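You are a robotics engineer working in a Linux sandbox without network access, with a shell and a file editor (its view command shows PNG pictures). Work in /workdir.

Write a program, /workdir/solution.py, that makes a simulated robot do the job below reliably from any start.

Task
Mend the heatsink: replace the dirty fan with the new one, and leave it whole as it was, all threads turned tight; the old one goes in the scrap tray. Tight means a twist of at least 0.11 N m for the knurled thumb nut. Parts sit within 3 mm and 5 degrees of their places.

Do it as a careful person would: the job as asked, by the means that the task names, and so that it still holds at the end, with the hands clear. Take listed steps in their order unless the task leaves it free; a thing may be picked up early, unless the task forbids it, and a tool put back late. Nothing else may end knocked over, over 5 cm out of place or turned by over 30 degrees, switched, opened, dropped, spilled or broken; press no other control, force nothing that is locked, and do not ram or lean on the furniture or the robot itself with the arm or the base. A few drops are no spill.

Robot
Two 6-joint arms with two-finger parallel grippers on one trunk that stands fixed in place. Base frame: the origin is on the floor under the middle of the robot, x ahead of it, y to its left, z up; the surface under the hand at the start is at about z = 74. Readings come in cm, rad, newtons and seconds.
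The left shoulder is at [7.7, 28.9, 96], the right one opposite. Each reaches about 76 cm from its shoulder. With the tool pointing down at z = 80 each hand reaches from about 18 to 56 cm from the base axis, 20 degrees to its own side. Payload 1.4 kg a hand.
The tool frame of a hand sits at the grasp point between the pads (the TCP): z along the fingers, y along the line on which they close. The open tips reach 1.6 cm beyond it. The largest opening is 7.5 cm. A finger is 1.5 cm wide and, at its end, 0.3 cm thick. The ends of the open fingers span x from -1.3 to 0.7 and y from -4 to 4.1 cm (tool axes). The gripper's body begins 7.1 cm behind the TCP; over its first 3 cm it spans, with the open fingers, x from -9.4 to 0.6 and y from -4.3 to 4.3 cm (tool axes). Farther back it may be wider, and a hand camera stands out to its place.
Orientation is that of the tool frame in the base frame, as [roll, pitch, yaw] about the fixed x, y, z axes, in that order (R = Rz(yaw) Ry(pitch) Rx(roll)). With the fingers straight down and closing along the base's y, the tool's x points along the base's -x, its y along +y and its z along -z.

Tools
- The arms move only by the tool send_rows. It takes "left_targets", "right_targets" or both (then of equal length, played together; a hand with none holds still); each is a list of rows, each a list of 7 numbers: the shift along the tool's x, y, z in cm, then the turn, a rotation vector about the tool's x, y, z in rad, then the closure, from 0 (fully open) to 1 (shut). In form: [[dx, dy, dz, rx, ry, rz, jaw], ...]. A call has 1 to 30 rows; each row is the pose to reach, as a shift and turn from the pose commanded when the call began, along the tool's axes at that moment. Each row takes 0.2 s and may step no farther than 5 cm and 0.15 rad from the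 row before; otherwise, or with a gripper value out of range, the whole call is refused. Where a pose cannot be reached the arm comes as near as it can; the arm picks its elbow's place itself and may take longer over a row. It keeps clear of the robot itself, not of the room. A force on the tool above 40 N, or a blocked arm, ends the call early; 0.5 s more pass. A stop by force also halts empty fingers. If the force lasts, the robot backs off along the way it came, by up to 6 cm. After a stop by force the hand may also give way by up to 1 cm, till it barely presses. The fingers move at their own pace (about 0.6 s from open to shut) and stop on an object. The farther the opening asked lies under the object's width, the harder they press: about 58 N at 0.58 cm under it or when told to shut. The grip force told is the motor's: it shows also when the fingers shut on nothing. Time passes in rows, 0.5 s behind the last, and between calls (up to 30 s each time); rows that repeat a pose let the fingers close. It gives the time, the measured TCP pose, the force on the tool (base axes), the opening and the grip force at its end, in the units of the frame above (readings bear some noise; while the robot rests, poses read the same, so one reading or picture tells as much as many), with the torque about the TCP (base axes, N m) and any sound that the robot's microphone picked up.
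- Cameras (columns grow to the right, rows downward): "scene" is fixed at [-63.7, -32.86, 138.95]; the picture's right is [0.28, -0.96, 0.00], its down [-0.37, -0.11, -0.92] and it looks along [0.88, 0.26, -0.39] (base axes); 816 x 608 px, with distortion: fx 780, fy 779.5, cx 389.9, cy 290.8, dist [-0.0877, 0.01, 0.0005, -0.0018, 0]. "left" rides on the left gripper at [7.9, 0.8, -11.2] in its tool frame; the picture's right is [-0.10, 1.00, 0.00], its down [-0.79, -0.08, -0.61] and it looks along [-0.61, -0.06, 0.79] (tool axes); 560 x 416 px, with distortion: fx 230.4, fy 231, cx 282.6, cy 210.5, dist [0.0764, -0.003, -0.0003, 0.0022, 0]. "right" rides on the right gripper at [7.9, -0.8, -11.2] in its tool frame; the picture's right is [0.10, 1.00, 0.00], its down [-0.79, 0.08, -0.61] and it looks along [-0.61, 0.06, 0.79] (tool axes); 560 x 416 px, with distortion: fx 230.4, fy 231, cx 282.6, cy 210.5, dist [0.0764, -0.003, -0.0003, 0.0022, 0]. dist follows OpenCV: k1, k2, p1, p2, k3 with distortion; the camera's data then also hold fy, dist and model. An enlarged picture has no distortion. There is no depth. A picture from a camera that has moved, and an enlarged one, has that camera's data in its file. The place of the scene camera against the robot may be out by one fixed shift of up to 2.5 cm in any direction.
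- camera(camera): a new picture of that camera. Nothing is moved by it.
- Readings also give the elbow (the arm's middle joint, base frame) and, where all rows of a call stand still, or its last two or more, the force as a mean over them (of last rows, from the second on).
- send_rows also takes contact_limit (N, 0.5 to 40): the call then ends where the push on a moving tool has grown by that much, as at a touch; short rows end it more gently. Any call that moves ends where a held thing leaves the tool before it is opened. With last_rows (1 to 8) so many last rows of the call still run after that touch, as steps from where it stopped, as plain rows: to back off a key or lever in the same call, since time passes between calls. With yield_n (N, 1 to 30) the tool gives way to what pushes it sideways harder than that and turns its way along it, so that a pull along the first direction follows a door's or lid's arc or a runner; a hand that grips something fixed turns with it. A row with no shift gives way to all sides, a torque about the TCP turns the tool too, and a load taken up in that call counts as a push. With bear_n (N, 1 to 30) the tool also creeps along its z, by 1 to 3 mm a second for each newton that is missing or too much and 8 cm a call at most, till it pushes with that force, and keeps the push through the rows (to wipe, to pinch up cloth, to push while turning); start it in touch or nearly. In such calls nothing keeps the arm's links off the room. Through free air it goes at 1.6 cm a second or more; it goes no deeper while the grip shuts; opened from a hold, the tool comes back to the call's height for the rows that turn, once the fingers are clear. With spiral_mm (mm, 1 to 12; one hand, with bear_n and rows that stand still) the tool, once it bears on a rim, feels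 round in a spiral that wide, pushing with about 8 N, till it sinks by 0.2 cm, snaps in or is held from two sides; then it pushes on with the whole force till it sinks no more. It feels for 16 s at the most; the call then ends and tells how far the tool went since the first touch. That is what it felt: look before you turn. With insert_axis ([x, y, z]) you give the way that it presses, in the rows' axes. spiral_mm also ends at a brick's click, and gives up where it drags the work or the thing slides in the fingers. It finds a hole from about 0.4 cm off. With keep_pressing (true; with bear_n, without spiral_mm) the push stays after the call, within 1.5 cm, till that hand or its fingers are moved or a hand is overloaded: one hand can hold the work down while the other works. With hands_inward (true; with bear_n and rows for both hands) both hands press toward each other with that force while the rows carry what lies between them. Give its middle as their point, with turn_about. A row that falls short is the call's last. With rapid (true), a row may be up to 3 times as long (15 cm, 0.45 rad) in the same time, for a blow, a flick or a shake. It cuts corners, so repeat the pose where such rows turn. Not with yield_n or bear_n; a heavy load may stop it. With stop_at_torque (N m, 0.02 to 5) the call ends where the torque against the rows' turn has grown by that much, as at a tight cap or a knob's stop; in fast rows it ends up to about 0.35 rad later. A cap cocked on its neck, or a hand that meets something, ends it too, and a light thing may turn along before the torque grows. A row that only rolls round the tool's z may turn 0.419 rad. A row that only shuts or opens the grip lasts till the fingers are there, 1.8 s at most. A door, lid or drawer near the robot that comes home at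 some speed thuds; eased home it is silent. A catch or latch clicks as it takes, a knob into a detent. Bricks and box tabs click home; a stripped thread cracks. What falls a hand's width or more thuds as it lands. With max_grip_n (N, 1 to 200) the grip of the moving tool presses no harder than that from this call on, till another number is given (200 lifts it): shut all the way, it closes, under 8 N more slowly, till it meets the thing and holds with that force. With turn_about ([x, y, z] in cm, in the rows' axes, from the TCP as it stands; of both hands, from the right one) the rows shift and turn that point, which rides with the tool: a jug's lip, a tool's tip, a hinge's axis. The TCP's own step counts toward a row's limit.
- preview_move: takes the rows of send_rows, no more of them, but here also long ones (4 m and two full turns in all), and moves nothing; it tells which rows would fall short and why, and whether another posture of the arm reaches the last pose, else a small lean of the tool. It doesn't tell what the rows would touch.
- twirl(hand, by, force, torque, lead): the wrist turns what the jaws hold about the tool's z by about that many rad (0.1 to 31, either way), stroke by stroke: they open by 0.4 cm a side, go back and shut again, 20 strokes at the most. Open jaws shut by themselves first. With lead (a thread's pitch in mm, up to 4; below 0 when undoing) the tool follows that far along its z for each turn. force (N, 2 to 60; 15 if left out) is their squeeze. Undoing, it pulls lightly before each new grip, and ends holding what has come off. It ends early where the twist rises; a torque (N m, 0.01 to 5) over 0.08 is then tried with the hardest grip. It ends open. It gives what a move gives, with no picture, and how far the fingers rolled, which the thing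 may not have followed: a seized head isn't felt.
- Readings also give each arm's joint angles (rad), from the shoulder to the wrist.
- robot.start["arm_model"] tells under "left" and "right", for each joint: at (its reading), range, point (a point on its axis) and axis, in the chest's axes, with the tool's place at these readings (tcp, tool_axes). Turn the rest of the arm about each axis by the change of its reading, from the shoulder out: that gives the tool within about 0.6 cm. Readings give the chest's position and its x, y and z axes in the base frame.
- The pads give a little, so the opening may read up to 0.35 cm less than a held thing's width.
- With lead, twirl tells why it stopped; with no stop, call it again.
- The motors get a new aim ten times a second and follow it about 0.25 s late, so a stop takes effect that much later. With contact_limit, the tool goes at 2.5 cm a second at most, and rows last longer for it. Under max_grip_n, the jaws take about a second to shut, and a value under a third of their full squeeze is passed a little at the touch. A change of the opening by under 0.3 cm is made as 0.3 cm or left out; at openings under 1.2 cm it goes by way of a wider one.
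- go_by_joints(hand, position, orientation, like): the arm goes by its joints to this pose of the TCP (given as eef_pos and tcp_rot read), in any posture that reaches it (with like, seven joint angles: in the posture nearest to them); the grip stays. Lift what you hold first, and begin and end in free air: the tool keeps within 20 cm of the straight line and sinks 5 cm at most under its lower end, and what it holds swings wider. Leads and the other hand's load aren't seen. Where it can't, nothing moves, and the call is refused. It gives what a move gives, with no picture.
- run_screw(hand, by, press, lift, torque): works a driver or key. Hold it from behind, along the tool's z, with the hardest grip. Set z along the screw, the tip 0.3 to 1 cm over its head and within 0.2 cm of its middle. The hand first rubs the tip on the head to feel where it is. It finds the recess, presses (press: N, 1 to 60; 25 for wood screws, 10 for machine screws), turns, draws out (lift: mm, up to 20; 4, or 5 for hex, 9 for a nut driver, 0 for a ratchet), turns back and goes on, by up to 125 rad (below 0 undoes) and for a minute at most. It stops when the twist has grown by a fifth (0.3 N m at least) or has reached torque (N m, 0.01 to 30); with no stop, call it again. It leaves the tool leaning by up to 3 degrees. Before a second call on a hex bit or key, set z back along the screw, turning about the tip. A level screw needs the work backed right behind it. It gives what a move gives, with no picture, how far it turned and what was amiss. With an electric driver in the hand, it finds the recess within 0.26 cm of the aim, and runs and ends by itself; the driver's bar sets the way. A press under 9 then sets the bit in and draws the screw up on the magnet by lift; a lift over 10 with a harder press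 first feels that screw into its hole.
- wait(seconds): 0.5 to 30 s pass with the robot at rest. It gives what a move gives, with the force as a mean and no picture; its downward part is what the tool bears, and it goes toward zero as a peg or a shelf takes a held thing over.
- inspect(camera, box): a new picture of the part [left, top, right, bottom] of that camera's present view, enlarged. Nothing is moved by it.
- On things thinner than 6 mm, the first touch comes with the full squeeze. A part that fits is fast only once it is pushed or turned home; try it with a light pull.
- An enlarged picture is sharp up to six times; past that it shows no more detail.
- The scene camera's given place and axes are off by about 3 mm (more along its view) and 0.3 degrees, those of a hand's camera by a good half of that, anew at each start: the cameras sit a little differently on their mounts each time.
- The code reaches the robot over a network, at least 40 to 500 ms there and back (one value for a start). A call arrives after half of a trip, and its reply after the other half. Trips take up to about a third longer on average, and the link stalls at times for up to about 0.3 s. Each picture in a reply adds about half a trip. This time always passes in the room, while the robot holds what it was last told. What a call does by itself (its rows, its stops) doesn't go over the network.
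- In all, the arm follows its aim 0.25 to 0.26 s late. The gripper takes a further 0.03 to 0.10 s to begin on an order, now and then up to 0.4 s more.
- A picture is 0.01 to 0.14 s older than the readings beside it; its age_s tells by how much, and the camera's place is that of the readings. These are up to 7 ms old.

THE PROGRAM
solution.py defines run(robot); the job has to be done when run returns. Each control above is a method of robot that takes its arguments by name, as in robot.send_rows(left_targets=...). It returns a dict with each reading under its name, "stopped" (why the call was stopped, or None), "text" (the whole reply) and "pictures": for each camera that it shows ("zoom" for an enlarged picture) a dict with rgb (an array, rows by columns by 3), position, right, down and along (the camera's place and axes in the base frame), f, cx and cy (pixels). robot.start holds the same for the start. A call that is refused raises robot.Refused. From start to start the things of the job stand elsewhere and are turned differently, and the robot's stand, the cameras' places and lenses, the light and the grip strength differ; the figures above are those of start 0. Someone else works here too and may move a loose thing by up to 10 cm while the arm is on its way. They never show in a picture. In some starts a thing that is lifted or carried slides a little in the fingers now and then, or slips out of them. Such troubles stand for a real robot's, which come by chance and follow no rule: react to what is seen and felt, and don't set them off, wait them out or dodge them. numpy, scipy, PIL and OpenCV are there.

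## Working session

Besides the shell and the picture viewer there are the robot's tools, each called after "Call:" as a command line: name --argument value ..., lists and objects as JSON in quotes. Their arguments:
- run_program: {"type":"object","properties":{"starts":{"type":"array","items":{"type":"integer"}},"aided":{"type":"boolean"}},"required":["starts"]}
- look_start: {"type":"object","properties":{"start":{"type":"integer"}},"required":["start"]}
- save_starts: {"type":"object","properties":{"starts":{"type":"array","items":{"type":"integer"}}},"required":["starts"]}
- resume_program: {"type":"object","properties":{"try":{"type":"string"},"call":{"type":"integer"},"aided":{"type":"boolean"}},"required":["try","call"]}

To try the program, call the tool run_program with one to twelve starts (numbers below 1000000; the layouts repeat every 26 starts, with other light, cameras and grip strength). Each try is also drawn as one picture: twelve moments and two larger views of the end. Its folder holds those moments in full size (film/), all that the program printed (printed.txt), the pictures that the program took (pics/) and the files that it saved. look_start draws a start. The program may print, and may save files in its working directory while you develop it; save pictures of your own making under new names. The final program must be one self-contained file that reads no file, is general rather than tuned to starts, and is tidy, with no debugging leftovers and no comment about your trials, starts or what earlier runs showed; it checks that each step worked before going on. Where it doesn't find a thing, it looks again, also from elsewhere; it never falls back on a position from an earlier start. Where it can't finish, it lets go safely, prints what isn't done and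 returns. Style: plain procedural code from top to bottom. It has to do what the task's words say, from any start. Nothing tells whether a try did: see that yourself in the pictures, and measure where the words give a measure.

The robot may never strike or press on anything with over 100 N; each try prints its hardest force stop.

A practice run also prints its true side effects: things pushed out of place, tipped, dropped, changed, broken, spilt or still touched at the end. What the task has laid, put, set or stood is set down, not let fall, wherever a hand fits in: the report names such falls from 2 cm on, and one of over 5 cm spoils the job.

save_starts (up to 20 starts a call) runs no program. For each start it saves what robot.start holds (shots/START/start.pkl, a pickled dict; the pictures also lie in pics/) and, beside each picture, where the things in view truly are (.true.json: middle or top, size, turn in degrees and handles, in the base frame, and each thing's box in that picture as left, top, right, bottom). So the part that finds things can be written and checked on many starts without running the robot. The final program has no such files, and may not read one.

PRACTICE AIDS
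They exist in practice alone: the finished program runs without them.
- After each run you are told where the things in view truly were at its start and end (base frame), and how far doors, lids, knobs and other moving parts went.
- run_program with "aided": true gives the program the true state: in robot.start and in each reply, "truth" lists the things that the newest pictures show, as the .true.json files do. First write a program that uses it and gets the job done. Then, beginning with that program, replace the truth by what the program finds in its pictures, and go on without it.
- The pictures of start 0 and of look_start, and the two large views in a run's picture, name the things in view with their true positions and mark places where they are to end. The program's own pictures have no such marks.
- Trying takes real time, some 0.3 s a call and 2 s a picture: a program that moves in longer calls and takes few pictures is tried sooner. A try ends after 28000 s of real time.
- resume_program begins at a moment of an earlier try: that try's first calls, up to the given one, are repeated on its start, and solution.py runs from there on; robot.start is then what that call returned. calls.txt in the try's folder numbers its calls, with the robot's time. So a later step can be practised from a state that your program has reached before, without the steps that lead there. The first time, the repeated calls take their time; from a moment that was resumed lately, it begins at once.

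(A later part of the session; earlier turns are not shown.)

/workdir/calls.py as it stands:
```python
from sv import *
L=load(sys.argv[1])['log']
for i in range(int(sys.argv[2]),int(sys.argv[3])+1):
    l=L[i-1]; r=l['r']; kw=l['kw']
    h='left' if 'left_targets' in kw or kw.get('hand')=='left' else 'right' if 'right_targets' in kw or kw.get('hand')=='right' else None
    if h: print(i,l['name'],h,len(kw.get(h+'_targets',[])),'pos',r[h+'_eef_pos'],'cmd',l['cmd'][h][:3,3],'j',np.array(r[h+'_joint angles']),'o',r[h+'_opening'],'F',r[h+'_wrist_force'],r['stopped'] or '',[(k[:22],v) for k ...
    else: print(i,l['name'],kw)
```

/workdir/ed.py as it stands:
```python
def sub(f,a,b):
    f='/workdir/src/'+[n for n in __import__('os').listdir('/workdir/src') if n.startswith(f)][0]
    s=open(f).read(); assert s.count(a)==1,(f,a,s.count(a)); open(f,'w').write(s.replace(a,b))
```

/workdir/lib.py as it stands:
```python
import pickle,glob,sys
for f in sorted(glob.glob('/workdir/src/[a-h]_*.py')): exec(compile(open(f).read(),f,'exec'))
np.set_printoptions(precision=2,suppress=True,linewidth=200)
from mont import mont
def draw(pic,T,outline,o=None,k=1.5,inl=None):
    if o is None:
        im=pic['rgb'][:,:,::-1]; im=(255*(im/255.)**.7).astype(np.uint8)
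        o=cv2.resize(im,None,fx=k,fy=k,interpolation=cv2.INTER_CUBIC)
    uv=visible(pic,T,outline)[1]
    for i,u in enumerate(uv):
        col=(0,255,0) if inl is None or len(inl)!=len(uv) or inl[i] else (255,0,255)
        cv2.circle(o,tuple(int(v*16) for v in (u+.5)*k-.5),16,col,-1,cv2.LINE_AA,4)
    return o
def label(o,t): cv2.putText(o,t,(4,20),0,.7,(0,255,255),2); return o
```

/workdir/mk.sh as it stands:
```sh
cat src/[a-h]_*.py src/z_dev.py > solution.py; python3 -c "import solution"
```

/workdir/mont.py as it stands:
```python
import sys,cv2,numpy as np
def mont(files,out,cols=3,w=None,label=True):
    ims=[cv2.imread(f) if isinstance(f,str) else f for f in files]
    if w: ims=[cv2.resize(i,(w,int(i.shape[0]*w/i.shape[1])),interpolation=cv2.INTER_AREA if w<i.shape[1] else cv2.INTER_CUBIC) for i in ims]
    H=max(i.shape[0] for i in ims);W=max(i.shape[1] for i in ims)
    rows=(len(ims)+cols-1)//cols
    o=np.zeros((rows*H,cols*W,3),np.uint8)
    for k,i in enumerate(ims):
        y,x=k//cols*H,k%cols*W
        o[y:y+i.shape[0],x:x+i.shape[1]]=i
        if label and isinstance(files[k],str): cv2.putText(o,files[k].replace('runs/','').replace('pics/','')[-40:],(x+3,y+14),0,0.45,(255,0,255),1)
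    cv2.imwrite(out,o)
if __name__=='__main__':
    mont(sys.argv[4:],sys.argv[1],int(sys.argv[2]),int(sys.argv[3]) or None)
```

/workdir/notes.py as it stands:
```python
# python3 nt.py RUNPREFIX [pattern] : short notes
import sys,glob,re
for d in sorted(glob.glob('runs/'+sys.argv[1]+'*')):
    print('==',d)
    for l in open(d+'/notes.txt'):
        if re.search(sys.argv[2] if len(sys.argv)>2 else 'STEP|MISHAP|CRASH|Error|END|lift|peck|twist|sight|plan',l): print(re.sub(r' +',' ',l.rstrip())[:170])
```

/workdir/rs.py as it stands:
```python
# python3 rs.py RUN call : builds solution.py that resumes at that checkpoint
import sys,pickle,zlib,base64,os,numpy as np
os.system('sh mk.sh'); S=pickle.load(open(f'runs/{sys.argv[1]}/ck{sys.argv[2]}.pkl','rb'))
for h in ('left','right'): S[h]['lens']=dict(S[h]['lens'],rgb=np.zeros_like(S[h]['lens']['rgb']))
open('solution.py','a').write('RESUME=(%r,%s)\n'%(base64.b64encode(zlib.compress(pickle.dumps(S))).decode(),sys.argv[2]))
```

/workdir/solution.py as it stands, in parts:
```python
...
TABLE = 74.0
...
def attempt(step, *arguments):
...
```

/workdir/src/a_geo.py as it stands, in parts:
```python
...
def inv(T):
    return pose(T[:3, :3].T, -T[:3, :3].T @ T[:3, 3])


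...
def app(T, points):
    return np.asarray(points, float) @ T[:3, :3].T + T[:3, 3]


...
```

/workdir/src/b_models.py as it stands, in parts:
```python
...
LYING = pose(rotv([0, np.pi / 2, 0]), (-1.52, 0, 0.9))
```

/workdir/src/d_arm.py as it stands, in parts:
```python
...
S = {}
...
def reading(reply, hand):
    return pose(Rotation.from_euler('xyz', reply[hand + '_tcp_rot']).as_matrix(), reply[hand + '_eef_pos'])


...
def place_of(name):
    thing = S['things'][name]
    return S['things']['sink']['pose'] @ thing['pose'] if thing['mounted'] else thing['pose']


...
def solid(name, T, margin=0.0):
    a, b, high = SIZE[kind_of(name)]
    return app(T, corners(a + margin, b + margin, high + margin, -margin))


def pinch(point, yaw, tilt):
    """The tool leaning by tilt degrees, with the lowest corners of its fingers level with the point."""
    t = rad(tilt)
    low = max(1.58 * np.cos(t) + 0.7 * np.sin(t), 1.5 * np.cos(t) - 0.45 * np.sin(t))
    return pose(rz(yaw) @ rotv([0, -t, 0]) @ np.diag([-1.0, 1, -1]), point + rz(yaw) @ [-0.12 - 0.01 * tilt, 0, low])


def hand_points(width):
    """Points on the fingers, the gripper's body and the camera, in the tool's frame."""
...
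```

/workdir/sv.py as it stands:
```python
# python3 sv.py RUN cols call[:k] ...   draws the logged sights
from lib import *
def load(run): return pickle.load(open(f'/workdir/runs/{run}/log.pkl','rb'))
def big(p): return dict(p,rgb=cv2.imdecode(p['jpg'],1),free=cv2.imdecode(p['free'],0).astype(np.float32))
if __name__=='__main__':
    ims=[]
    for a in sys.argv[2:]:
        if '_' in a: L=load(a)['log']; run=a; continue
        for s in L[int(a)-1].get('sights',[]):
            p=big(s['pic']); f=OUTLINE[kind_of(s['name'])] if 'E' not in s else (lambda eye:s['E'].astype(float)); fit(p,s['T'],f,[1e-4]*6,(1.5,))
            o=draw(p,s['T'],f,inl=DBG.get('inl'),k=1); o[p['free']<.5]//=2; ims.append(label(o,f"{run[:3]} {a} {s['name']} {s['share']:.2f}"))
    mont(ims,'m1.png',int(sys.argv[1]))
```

```bash
cd /workdir; python3 notes.py 036 '.' | head -60; python3 calls.py 036_start120 591 612 | cut -c1-200
```

```text
== runs/036_start120
[575] STEP tighten the second nut 0 None
[575] plan second nut 0.32 right tilt 12 turn 6 goal [-2.5 -2.5 9.15] 135
[577] MISHAP right hand out of reach, approached as far as the arm can @ put_on_nut start_nut fetch travel go send
[579] plan second nut 0.46 right tilt 12 turn 6 goal [-2.5 -2.5 9.15] 90
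[583] sight second nut 0.17 [ 6.93 -0.01 0.03 0.01 0.01 -0.28]
[583] MISHAP the second nut is not where it was @ put_on_nut start_nut fetch locate
[591] hunt second nut 0.58 [32.64 11.29 74.86] 89
[591] plan second nut 17.87 right tilt 109 turn -84 goal [ 44. -32.48 74.9 ] -90
[596] sight second nut 0.65 [ 0.36 -1.78 0.58 -0.02 0.01 0.48]
[598] sight second nut 0.59 [-0.53 -0.23 0.01 0. -0. 8.44]
[602] grasp [-3.61 -2.42 -1.41]
[606] sight second nut held 0.64 [0. 1.33 0.88 0.02 0.01 0. ]
[610] sight second nut 0.82 [ 1.08 -0.7 0.35 -0.02 0. 1.1 ]
[610] plan second nut 1.02 right tilt 50 turn 70 goal [ 47. -14.5 74. ] 90
[613] sight second nut 0.64 [-1.04 -0.55 -1.37 0.19 0. -1.78]
[615] sight second nut 0.75 [ 0.35 0.11 -0.8 0.05 0. -0.38]
[622] grasp [-7.62 0.65 5.46]
[622] MISHAP the fingers did not close well on the second nut @ put_on_nut stand_nut lay fetch
[625] plan second nut 1.03 right tilt 50 turn 70 goal [ 47. -14.5 74. ] 90
[628] sight second nut 0.79 [-9.41 1.93 -0.77 -0.01 -0. 1.08]
[630] sight second nut 0.66 [ 0.4 -2.17 0.01 -0.06 -0.01 -0.32]
[637] grasp [-2. -2.7 6.63]
[637] MISHAP the fingers did not close well on the second nut @ put_on_nut stand_nut lay fetch
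[640] plan second nut 1.03 right tilt 50 turn 70 goal [ 47. -14.5 74. ] 90
[643] sight second nut 0.83 [-0.07 -0.5 -0.2 0.05 -0. -0.28]
[645] sight second nut 0.76 [ 0.04 -0.49 0.54 -0.01 -0. 0.25]
[652] grasp [-1.6 0.98 5.85]
[652] MISHAP the fingers did not close well on the second nut @ put_on_nut stand_nut lay fetch
[655] plan second nut 1.02 right tilt 50 turn 70 goal [ 47. -14.5 74. ] 90
[658] sight second nut 0.70 [-1.16 0.03 -0.52 0.08 0. 0.26]
[660] sight second nut 0.73 [ 0.71 0.32 -0.02 -0.02 -0. -0.43]
[667] grasp [-4.07 -0.36 6.3 ]
[667] MISHAP the fingers did not close well on the second nut @ put_on_nut stand_nut lay fetch
[670] plan second nut 1.03 right tilt 50 turn 70 goal [ 47. -14.5 74. ] 90
[673] sight second nut 0.72 [-3.98 0.35 -0.34 -0.03 -0. 0.86]
[675] sight second nut 0.75 [-0.66 -0.57 0.46 -0.01 0. -0.77]
[682] grasp [-6.35 2.28 6.82]
[682] MISHAP the fingers did not close well on the second nut @ put_on_nut stand_nut lay fetch
[685] plan second nut 1.02 right tilt 50 turn 70 goal [ 47. -14.5 74. ] 90
[688] sight second nut 0.60 [-0.02 -1.11 0.42 -0. -0. -3.2 ]
[690] sight second nut 0.76 [-4.43 1.19 -0.13 0.08 -0. 2.96]
[697] grasp [-6.69 5.23 6.05]
[697] MISHAP the fingers did not close well on the second nut @ put_on_nut stand_nut lay fetch
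[700] plan second nut 1.03 right tilt 50 turn 70 goal [ 47. -14.5 74. ] 90
[703] sight second nut 0.74 [-9.43 0.05 -0.22 0.06 0. 1.11]
[705] sight second nut 0.79 [ 0.02 -0.31 0.14 0.07 0. 0.47]
[712] grasp [-3.61 0.4 6.35]
[712] MISHAP the fingers did not close well on the second nut @ put_on_nut stand_nut lay fetch
[715] plan second nut 1.01 right tilt 50 turn 70 goal [ 47. -14.5 74. ] 90
[718] sight second nut 0.75 [-1.71 0.46 -0.03 0.03 0. -0.16]
[720] sight second nut 0.80 [ 0.54 0.47 0.48 0. 0. -0.47]
[727] grasp [-4.3 3.1 6.35]
[729] END 235.60 47.92
591 inspect {'camera': 'left', 'box': [310, 30, 399, 130]}
592 send_rows left 1 pos [29.81, 4.28, 92.84] cmd [29.34  4.23 92.18] j [0.81 0.42 0.   1.51 1.14 1.56 0.04] o 7.45 F [-1.2, 0.6, -0.9]  
593 send_rows left 25 pos [28.31, 37.43, 101.49] cmd [29.67  4.35 92.85] j [-0.27 -0.01  0.    1.69  1.41  1.58 -0.22] o 7.45 F [0.2, 0.3, 1.2]  
594 send_rows right 30 pos [33.36, 3.84, 89.48] cmd [ 28.29 -37.07 101.65] j [0.88 0.53 0.   1.48 0.81 1.62 0.28] o 3.65 F [3.1, 1.3, 0.0]  
595 send_rows right 13 pos [34.5, 13.23, 80.45] cmd [33.32  3.95 89.29] j [0.99 0.91 0.   1.23 0.63 1.63 0.23] o 3.65 F [0.0, -2.2, 0.2]  
596 inspect {'camera': 'right', 'box': [235, 69, 346, 203]}
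597 send_rows right 8 pos [34.52, 13.37, 77.71] cmd [34.45 13.39 80.18] j [0.99 0.95 0.   1.26 0.54 1.63 0.23] o 3.65 F [0.4, -0.6, 0.8]  
598 inspect {'camera': 'right', 'box': [218, 91, 346, 236]}
599 send_rows right 4 pos [34.41, 13.49, 77.06] cmd [34.46 13.25 77.33] j [0.99 0.96 0.   1.28 0.51 1.58 0.09] o 3.65 F [-0.7, 0.1, 0.2]  
600 send_rows right 2 pos [34.26, 13.31, 76.8] cmd [34.24 13.34 76.74] j [0.99 0.96 0.   1.28 0.51 1.57 0.08] o 3.65 F [0.8, -0.3, 0.3]  
601 send_rows right 1 pos [34.22, 13.25, 76.81] cmd [34.15 13.2  76.49] j [0.99 0.96 0.   1.28 0.51 1.57 0.08] o 3.65 F [-0.1, 1.3, -0.3]  
602 send_rows right 1 pos [33.97, 13.04, 76.58] cmd [34.15 13.2  76.8 ] j [0.99 0.96 0.   1.29 0.51 1.57 0.08] o 1.71 F [-2.7, -5.7, -0.5]  
603 send_rows right 10 pos [34.15, 13.14, 78.61] cmd [34.15 13.2  76.8 ] j [0.99 0.93 0.   1.25 0.58 1.57 0.08] o 1.71 F [-2.1, -2.3, -0.9]  
604 send_rows right 30 pos [41.88, -16.68, 78.85] cmd [34.26 13.31 79.24] j [0.38 0.53 0.   1.94 0.46 1.84 1.06] o 1.71 F [4.7, 2.7, -1.6]  
605 send_rows right 14 pos [45.69, -33.45, 79.35] cmd [ 41.77 -16.76  79.07] j [-0.06  0.62  0.    1.76  0.7   1.9   1.53] o 1.71 F [-1.3, 0.0, 0.9]  
606 inspect {'camera': 'right', 'box': [236, 130, 330, 242]}
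607 send_rows right 15 pos [45.7, -33.72, 75.98] cmd [ 45.57 -33.58  79.  ] j [-0.07  0.69  0.    1.79  0.6   1.9   1.53] o 1.71 F [0.0, 0.1, 1.9]  
608 send_rows right 1 pos [45.7, -33.7, 75.99] cmd [ 45.57 -33.73  75.5 ] j [-0.06  0.69  0.    1.79  0.59  1.9   1.53] o 3.61 F [1.3, -0.6, 0.9]  
609 send_rows right 6 pos [45.36, -33.72, 78.16] cmd [ 45.57 -33.73  75.5 ] j [-0.06  0.64  0.    1.78  0.67  1.9   1.53] o 3.61 F [0.5, -0.1, -0.7]  
610 inspect {'camera': 'right', 'box': [231, 88, 348, 226]}
611 send_rows right 2 pos [45.21, -33.73, 79.89] cmd [ 45.57 -33.73  78.5 ] j [-0.07  0.6   0.    1.76  0.73  1.9   1.53] o 3.61 F [-0.1, 0.7, -1.6]  
612 send_rows right 11 pos [45.4, -34.89, 79.23] cmd [ 45.36 -33.75  80.3 ] j [-0.45  1.02  0.    1.36  1.09  0.96  1.03] o 3.61 F [-0.9, 1.7, 0.7]  
```

```bash
cd /workdir && python3 calls.py 036_start120 612 624 | cut -c1-200; python3 - <<'E'
from sv import *
L=load('036_start120')['log']
s=L[614]['sights'][0]; T=s['tool']; print(s['T'][:3,3]); P=app(T,hand_points(3.6)); o=np.argsort(P[:,2])[:14]; print(np.c_[hand_points(3.6)[o],P[o]])
S.update(pickle.load(open('runs/029_start120/ck575.pkl','rb'))); print(solid('rest',place_of('rest'))[::2])
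R=reading(L[620]['r'],'right'); P=app(R,hand_points(3.6)); o=np.argsort(P[:,2])[:10]; print(np.c_[hand_points(3.6)[o],P[o]])
E
python3 sv.py 3 036_start120 610 613 615; ls runs/036_start120/film
```

```text
612 send_rows right 11 pos [45.4, -34.89, 79.23] cmd [ 45.36 -33.75  80.3 ] j [-0.45  1.02  0.    1.36  1.09  0.96  1.03] o 3.61 F [-0.9, 1.7, 0.7]  
613 inspect {'camera': 'right', 'box': [231, 142, 325, 240]}
614 send_rows right 8 pos [45.31, -35.09, 76.2] cmd [ 45.32 -34.95  79.16] j [-0.46  1.08  0.    1.38  0.99  0.95  1.04] o 3.61 F [2.3, -1.5, -0.8]  
615 inspect {'camera': 'right', 'box': [220, 122, 338, 244]}
616 send_rows right 4 pos [45.27, -35.05, 75.89] cmd [ 45.15 -35.04  76.12] j [-0.46  1.08  0.    1.39  0.98  0.95  1.05] o 3.61 F [2.9, -1.3, 3.1]  
617 send_rows right 2 pos [45.52, -35.14, 75.93] cmd [ 45.17 -35.04  75.44] j [-0.46  1.08  0.    1.4   0.97  0.93  1.07] o 3.57 F [1.7, -2.7, 4.2]  
618 send_rows right 2 pos [45.44, -35.13, 75.93] cmd [ 45.08 -35.09  75.08] j [-0.46  1.08  0.    1.4   0.97  0.93  1.06] o 3.57 F [1.4, -0.3, 4.9]  
619 send_rows right 2 pos [45.44, -35.17, 75.9] cmd [ 44.79 -35.09  74.7 ] j [-0.46  1.08  0.    1.4   0.97  0.93  1.06] o 3.57 F [2.8, -0.4, 6.8]  
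620 send_rows right 2 pos [45.41, -35.18, 75.86] cmd [ 44.57 -35.09  74.31] j [-0.46  1.08  0.    1.4   0.96  0.93  1.06] o 3.57 F [3.1, -0.7, 9.0]  
621 send_rows right 1 pos [44.74, -34.91, 76.09] cmd [ 44.34 -35.07  73.96] j [-0.46  1.06  0.    1.43  0.96  0.93  1.05] o 3.57 F [5.0, -3.7, -2.8]  
622 send_rows right 1 pos [44.4, -35.01, 75.97] cmd [ 44.34 -35.07  75.86] j [-0.47  1.06  0.    1.44  0.97  0.94  1.05] o 1.71 F [0.8, -0.4, 0.8]  
623 wait {'seconds': 0.5}
624 send_rows right 1 pos [44.4, -34.99, 75.97] cmd [ 44.34 -35.07  75.86] j [-0.47  1.06  0.    1.44  0.97  0.94  1.04] o 3.69 F [-0.1, 1.2, 0.9]  
[ 44.04 -32.59  74.72]
[[ -0.45  -2.1    1.45  42.05 -33.78  74.85]
 [ -0.45   2.1    1.45  46.25 -33.79  74.86]
 [ -1.65  -2.2    0.    41.95 -35.63  75.2 ]
 [ -1.65   2.2    0.    46.35 -35.64  75.2 ]
 [  0.7   -2.1    1.55  42.05 -32.84  75.51]
 [  0.7    2.1    1.55  46.25 -32.84  75.52]
 [ -3.6   -2.8   -2.2   41.35 -38.54  75.64]
 [ -3.6    2.8   -2.2   46.95 -38.55  75.65]
 [ -9.4   -4.6   -7.1   39.54 -46.13  75.69]
 [ -9.4   -2.3   -7.1   41.84 -46.13  75.69]
 [ -9.4    0.    -7.1   44.14 -46.13  75.7 ]
 [ -9.4    2.3   -7.1   46.44 -46.14  75.7 ]
 [ -9.4    4.6   -7.1   48.74 -46.14  75.7 ]
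 [ -6.2   -3.8   -4.7   40.34 -42.14  75.9 ]]
[[ 35.42 -28.71  74.  ]
 [ 22.59 -16.09  74.  ]
 [ 41.73 -22.3   74.  ]
 [ 28.9   -9.68  74.  ]]
[[ -0.45  -2.1    1.45  42.69 -34.21  74.66]
 [ -0.45   2.1    1.45  46.89 -34.43  74.72]
 [ -1.65  -2.2    0.    42.49 -36.05  75.  ]
 [ -1.65   2.2    0.    46.88 -36.29  75.06]
 [  0.7   -2.1    1.55  42.73 -33.27  75.33]
 [  0.7    2.1    1.55  46.93 -33.49  75.38]
 [ -9.4   -4.6   -7.1   39.53 -46.41  75.4 ]
 [ -3.6   -2.8   -2.2   41.73 -38.93  75.42]
 [ -9.4   -2.3   -7.1   41.83 -46.54  75.43]
 [ -9.4    0.    -7.1   44.12 -46.66  75.46]]
00_1068s.png
01_1068s.png
02_1126s.png
03_1126s.png
04_1186s.png
05_1186s.png
06_1249s.png
07_1249s.png
08_1315s.png
09_1315s.png
10_1327s.png
11_1327s.png
```

View /workdir/runs/036_start120/film.png

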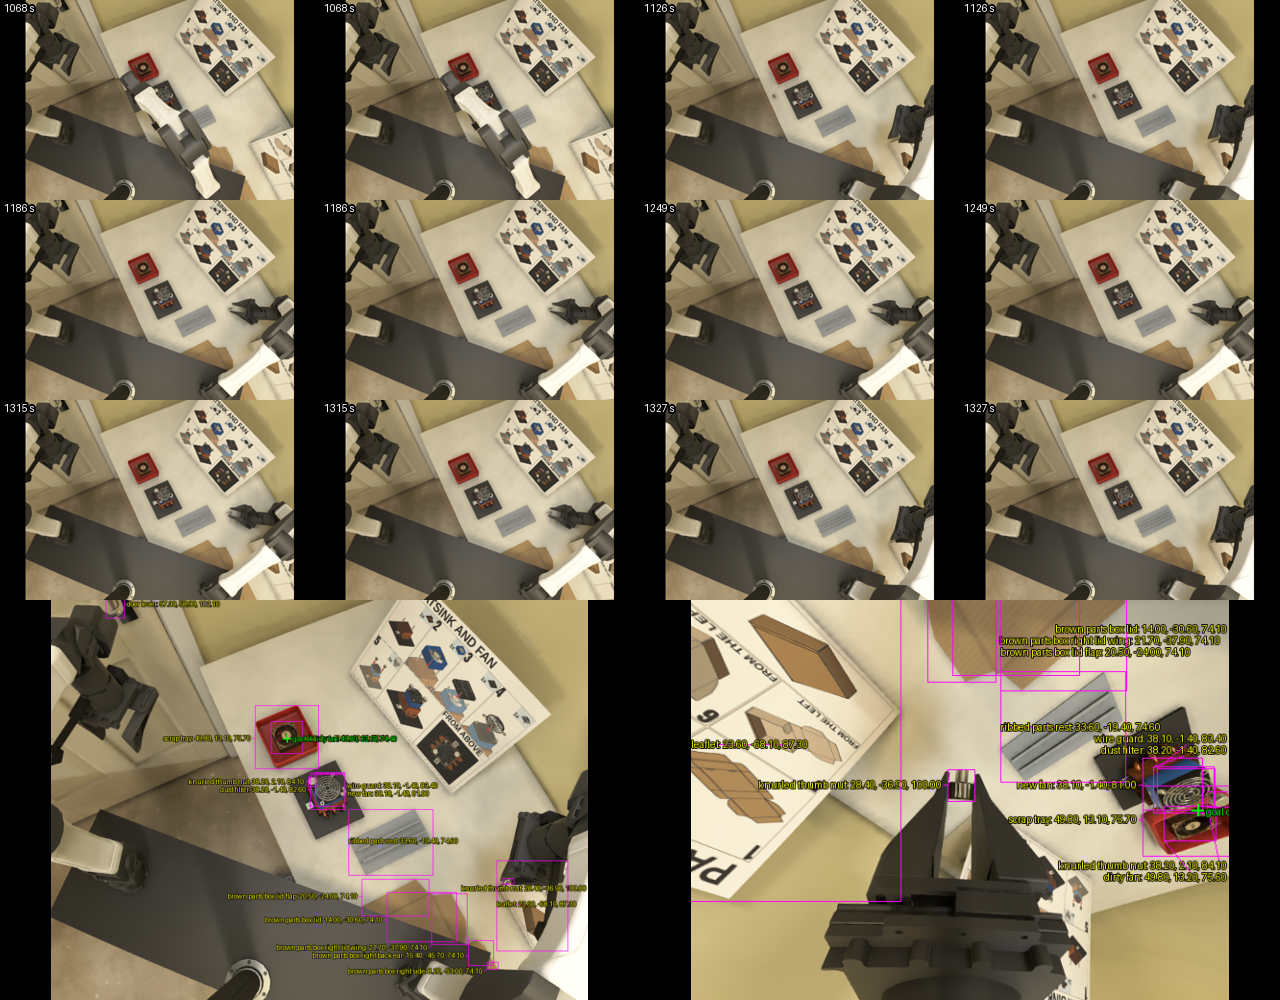

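```bash
cd /workdir && python3 - <<'E'
from sv import *
L=load('036_start120')['log']
for i in list(range(612,623))+list(range(629,638))+list(range(644,653)):
    r=L[i-1]['r']
    if 'right_torque' in r: print(i,r['right_eef_pos'],r['right_tcp_rot'],r['right_wrist_force'],r['right_torque'],r['right_opening'])
E
```

```text
612 [45.4, -34.89, 79.23] [3.133, -0.682, 1.558] [-0.9, 1.7, 0.7] [-0.01, -0.01, -0.01] 3.61
614 [45.31, -35.09, 76.2] [3.126, -0.686, 1.543] [2.3, -1.5, -0.8] [0.05, 0.07, -0.01] 3.61
616 [45.27, -35.05, 75.89] [3.124, -0.69, 1.542] [2.9, -1.3, 3.1] [-0.6, 0.08, 0.1] 3.61
617 [45.52, -35.14, 75.93] [3.124, -0.695, 1.519] [1.7, -2.7, 4.2] [-0.54, 0.17, 0.08] 3.57
618 [45.44, -35.13, 75.93] [3.121, -0.697, 1.525] [1.4, -0.3, 4.9] [-0.55, 0.18, 0.06] 3.57
619 [45.44, -35.17, 75.9] [3.119, -0.694, 1.525] [2.8, -0.4, 6.8] [-0.91, 0.28, 0.12] 3.57
620 [45.41, -35.18, 75.86] [3.115, -0.695, 1.527] [3.1, -0.7, 9.0] [-1.02, 0.43, 0.2] 3.57
621 [44.74, -34.91, 76.09] [3.124, -0.7, 1.529] [5.0, -3.7, -2.8] [-0.02, 0.07, 0.04] 3.57
622 [44.4, -35.01, 75.97] [3.136, -0.696, 1.524] [0.8, -0.4, 0.8] [0.0, 0.01, -0.02] 1.71
629 [44.3, -34.88, 76.24] [3.121, -0.695, 1.55] [-0.3, 0.8, 1.4] [0.02, 0.02, -0.03] 3.69
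631 [44.29, -34.95, 75.94] [3.134, -0.696, 1.534] [-0.7, -0.6, 3.4] [-0.32, 0.07, -0.04] 3.69
632 [44.37, -34.98, 75.93] [3.134, -0.696, 1.534] [-0.1, 0.8, 5.1] [-0.53, 0.12, 0.01] 3.69
633 [44.36, -35.02, 75.89] [3.133, -0.696, 1.534] [-1.6, 2.3, 6.4] [-0.67, 0.09, -0.04] 3.69
634 [44.37, -35.05, 75.86] [3.133, -0.696, 1.536] [-3.0, 3.0, 7.9] [-0.89, -0.04, -0.08] 3.72
635 [44.42, -35.1, 75.88] [3.128, -0.701, 1.534] [-1.4, 2.3, 8.5] [-0.91, 0.26, 0.0] 3.69
636 [44.06, -35.06, 76.14] [3.136, -0.707, 1.529] [3.0, -1.8, -1.8] [-0.04, 0.01, -0.04] 3.69
637 [44.08, -35.39, 76.01] [3.121, -0.689, 1.543] [-0.4, 0.7, -0.7] [0.04, 0.0, -0.04] 1.67
644 [44.19, -35.23, 76.1] [3.133, -0.693, 1.534] [-0.3, 0.3, 0.2] [0.01, 0.01, -0.02] 3.69
646 [44.26, -35.28, 75.86] [3.128, -0.691, 1.538] [-4.7, 2.7, 4.3] [-0.37, 0.02, 0.01] 3.69
647 [44.28, -35.19, 75.86] [3.129, -0.691, 1.536] [-1.7, 1.2, 5.9] [-0.47, 0.24, 0.03] 3.69
648 [44.36, -35.14, 75.85] [3.133, -0.691, 1.532] [-2.4, 0.9, 5.2] [-0.54, 0.15, -0.02] 3.69
649 [44.4, -35.16, 75.85] [3.134, -0.693, 1.534] [-4.2, 1.4, 6.7] [-0.81, -0.08, -0.28] 3.69
650 [44.43, -35.2, 75.82] [3.131, -0.694, 1.538] [-0.4, -0.7, 11.2] [-1.23, 0.34, -0.04] 3.69
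651 [44.23, -34.99, 76.03] [3.135, -0.697, 1.543] [4.4, -3.2, -0.7] [-0.19, 0.12, 0.04] 3.69
652 [44.14, -34.96, 75.96] [3.124, -0.695, 1.554] [-4.3, 2.5, 1.9] [0.03, -0.08, -0.07] 1.67
```

```bash
cd /workdir && python3 - <<'E'
from lib import *
P=np.array([(0.7,0,1.55),(-0.45,0,1.45),(-9.7,0,-5.4),(9.6,0,-9.7),(11.3,0,-11.9)])
for side,tilt,h,dx in ((0,-37,.45,0),(0,-37,.45,.3),(0,-37,.45,.6),(0,-37,.45,.9),(180,51,.3,0),(180,51,.3,.4),(180,51,.3,.8),(180,51,.3,1.2)):
    T=pinch(np.array([dx,0,h]),side,tilt); G=inv(LYING)@T
    print(side,tilt,dx,'lying z',app(T,P)[:,2],'standing z',app(G,P)[:,2])
E
```

```text
0 -37 0 lying z [ 1.1   0.49  0.39 15.44 18.22] standing z [ 0.28  1.26 12.77 -0.06 -0.09]
0 -37 0.3 lying z [ 1.1   0.49  0.39 15.44 18.22] standing z [ 0.58  1.56 13.07  0.24  0.21]
0 -37 0.6 lying z [ 1.1   0.49  0.39 15.44 18.22] standing z [ 0.88  1.86 13.37  0.54  0.51]
0 -37 0.9 lying z [ 1.1   0.49  0.39 15.44 18.22] standing z [ 1.18  2.16 13.67  0.84  0.81]
180 51 0 lying z [ 0.32  1.28 12.77  0.48  0.55] standing z [ 1.39  0.74  0.24 15.73 18.51]
180 51 0.4 lying z [ 0.32  1.28 12.77  0.48  0.55] standing z [ 1.79  1.14  0.64 16.13 18.91]
180 51 0.8 lying z [ 0.32  1.28 12.77  0.48  0.55] standing z [ 2.19  1.54  1.04 16.53 19.31]
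180 51 1.2 lying z [ 0.32  1.28 12.77  0.48  0.55] standing z [ 2.59  1.94  1.44 16.93 19.71]
```

```bash
cd /workdir && python3 - <<'E'
from ed import sub
sub('f',"""        return [(0, inv(LYING) @ pinch(np.array([0, 0, 0.25]), side, tilt))
                for side, tilt in ((0, -40), (180, 48), (0, 0), (180, 0), (0, 20), (180, 20))]""",
"""        grips = [((0.65, 0, 0.45), 0, -37), ((0.25, 0, 0.3), 180, 51)] + [((0, 0, 0.3), a, t) for a in (0, 180) for t in (0, 20)]
        return [(0, inv(LYING) @ pinch(np.array(point), side, tilt)) for point, side, tilt in grips]""")
sub('d',"grounded = (app(T, points)[:, 2] + 0.08 * points[:, 2]).min() < TABLE - 0.3","grounded = app(T, points)[:, 2].min() < TABLE - 0.25")
sub('d',"(-3, -4.7, 2), (-6.2, -4.7, 2))","(-3, -4.7, 2), (-6.2, -4.7, 2), (-9.7, -5.4, 2))")
sub('f',"""        raise RuntimeError('the fingers did not close well""","""        arm['barred'].append(arm['command'])
        raise RuntimeError('the fingers did not close well""")
sub('h',"""def attempt(step, *arguments):
""","""def attempt(step, *arguments):
    S['left']['barred'], S['right']['barred'] = [], []
""")
sub('h',"""    try:
        if arm['load']:""","""    try:
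        attempt(recover)
        if arm['load']:""")
E
python3 rs.py 029_start120 575 && echo "
_s2=setup
def setup(robot):
    _s2(robot); S['detours']=[]
" >> solution.py
```

```text
(no output)
```

Call:
resume_program --try "029_start120" --call 578

```text
start 120: the program ran to its end; ended at 1512 s after 201 calls; force stops 0; side effects: none; picture: runs/037_start120/film.png
truly, at the start (base frame, cm): new fan middle [20.7, -7.3, 75.2], turned -130.0 degrees; dust filter middle [38.2, -1.4, 82.6], turned -135.0 degrees; wire guard middle [38.2, -1.4, 83.4], turned -135.0 degrees; knurled thumb nut middle [38.2, 2.1, 84.1], turned -135.0 degrees; knurled thumb nut middle [38.2, -4.9, 84.1], turned -135.0 degrees; dirty fan middle [38.2, -1.4, 81.0], turned -135.0 degrees; cool scrap top [49.8, 13.1, 74.4], turned -135.0 degrees; ribbed parts rest middle [33.6, -19.4, 74.6], turned -135.0 degrees; brown parts box lid flap middle [20.5, -24.0, 74.1], turned to 0.0 degrees (shut 90.0, open 0.0); copper heatsink middle [38.2, -1.4, 78.9], turned -135.0 degrees; scrap tray middle [49.8, 13.1, 75.7], turned -135.0 degrees; brown parts box lid middle [14.0, -30.6, 74.1], turned to 0.0 degrees (shut 90.0, open 0.0); brown parts box right lid wing middle [21.7, -37.9, 74.1], turned to 0.0 degrees (shut 90.0, open 0.0); leaflet middle [69.8, -18.5, 87.3], turned -125.0 degrees
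truly, at the end (base frame, cm): new fan middle [38.1, -1.5, 81.0], turned -135.0 degrees; dust filter middle [38.2, -1.4, 82.6], turned -135.0 degrees; wire guard middle [38.1, -1.5, 83.4], turned -135.0 degrees; knurled thumb nut middle [38.2, 2.1, 84.1], turned -171.0 degrees; knurled thumb nut middle [38.2, -5.0, 84.1], turned -17.0 degrees; dirty fan middle [49.8, 13.2, 75.6], turned -135.0 degrees; cool scrap top [49.8, 13.1, 74.4], turned -135.0 degrees; brown parts box right lid wing middle [21.7, -37.9, 74.1], turned to 0.0 degrees (shut 90.0, open 0.0); brown parts box lid flap middle [20.5, -24.0, 74.1], turned to 0.0 degrees (shut 90.0, open 0.0); brown parts box lid middle [14.0, -30.6, 74.1], turned to 0.0 degrees (shut 90.0, open 0.0); brown parts box right back ear middle [15.4, -45.7, 74.1], turned to 0.0 degrees (shut 90.0, open 0.0); ribbed parts rest middle [33.6, -19.4, 74.6], turned -135.0 degrees; door lever middle [57.3, 58.9, 102.1], turned to -0.0 degrees (shut 0.0, open 40.0); leaflet middle [23.6, -68.1, 87.3], turned -135.0 degrees; brown parts box right side middle [8.2, -53.0, 74.1], turned to 0.0 degrees (shut 90.0, open 0.0); scrap tray middle [49.8, 13.1, 75.7], turned -135.0 degrees
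truly, parts that move: brown parts box lid flap turns from 90 (shut) to 0 (open) degrees: 0 at the start, 0 to 0 on the way, 0 at the end; brown parts box lid turns from 90 (shut) to 0 (open) degrees: 0 at the start, 0 to 0 on the way, 0 at the end; brown parts box right lid wing turns from 90 (shut) to 0 (open) degrees: 0 at the start, 0 to 0 on the way, 0 at the end; door lever turns from 0 (shut) to 40 (open) degrees: -0 at the start, -0 to -0 on the way, -0 at the end; door turns from 0 (shut) to 100 (open) degrees: 0 at the start, 0 to 0 on the way, 0 at the end; brown parts box right back ear turns from 90 (shut) to 0 (open) degrees: 0 at the start, 0 to 0 on the way, 0 at the end; brown parts box right side turns from 90 (shut) to 0 (open) degrees: 0 at the start, 0 to 0 on the way, 0 at the end
Trying again: right hand out of reach, approached as far as the arm can
Trying again: the second nut is not where it was
```

```bash
cd /workdir && python3 notes.py 037 'plan|sight|grasp|twist|MISHAP|peck' | head -30; sh mk.sh
```

```text
== runs/037_start120
[575] plan second nut 0.32 right tilt 12 turn 6 goal [-2.5 -2.5 9.15] 135
[577] MISHAP right hand out of reach, approached as far as the arm can @ put_on_nut start_nut fetch travel go send
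[579] plan second nut 0.46 right tilt 12 turn 6 goal [-2.5 -2.5 9.15] 90
[583] sight second nut 0.17 [ 6.86 0.73 0.02 0.01 0.02 -0.79]
[583] MISHAP the second nut is not where it was @ put_on_nut start_nut fetch locate
[592] plan second nut 17.87 right tilt 109 turn -84 goal [ 44. -32.48 74.9 ] -90
[597] sight second nut 0.68 [ 0.32 -1.7 0.66 0.01 -0.01 3. ]
[599] sight second nut 0.70 [-1.79 -0.12 0.57 0.01 -0.01 -0.09]
[604] grasp [-0.03 -1.07 0.78]
[608] sight second nut held 0.62 [ 0.23 -0.08 0.94 0.15 0.01 -0. ]
[612] sight second nut 0.81 [-1.21 -2.2 0.36 -0.01 0. 1.3 ]
[612] plan second nut 1.01 right tilt 52 turn 70 goal [ 47. -14.5 74. ] 90
[615] sight second nut 0.70 [-1.4 0.57 -1.4 0.23 -0. -1.82]
[617] sight second nut 0.84 [ 0.65 0.27 -0.87 0.07 -0. 0.24]
[620] grasp [-0.16 0.93 0.2 ]
[623] sight second nut held 0.69 [-1.14 2.09 -1.66 0.4 0.26 -0. ]
[627] sight second nut 0.81 [ 0.66 -5.31 -0.41 0.26 0.01 -0.9 ]
[627] plan second nut 0.38 right tilt 12 turn 6 goal [-2.5 -2.5 9.15] 90
[630] sight second nut 0.94 [-1.28 2.62 -1.15 -0.05 0.1 5.55]
[632] sight second nut 0.89 [-0.47 1.7 0.03 -0.06 -0.01 2.19]
[637] grasp [-2.85 -0.87 -1.15]
[642] sight second nut held 0.72 [-1.23 0.86 0.32 0.17 -0.26 -0. ]
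[650] peck [-0.84 0.43 -0.7 ] [ 0.08 0.21 -0.31] hover [-1.69 0.13 -1.92]
[652] peck [-0.68 0.47 -0.46] [ 0.1 0.29 -0.2 ] hover [-1.69 0.13 -1.92]
[654] peck [-0.74 1.41 -0.57] [0.05 0.21 0.05] hover [-1.69 0.13 -1.92]
[656] peck [-0.81 0.42 -0.43] [ 0.13 0.51 -0.01] hover [-1.69 0.13 -1.92]
[658] peck [ 0.86 -0.01 -2.34] [0.02 0.32 0.22] hover [-1.69 0.13 -1.92]
[660] peck [ 1.62 1.14 -3.15] [ 0.71 -0.5 -178.5 ] hover [-1.69 0.13 -1.92]
[769] twist -0.01 [0.12 0.17 0.18 0.17 0.23]
```

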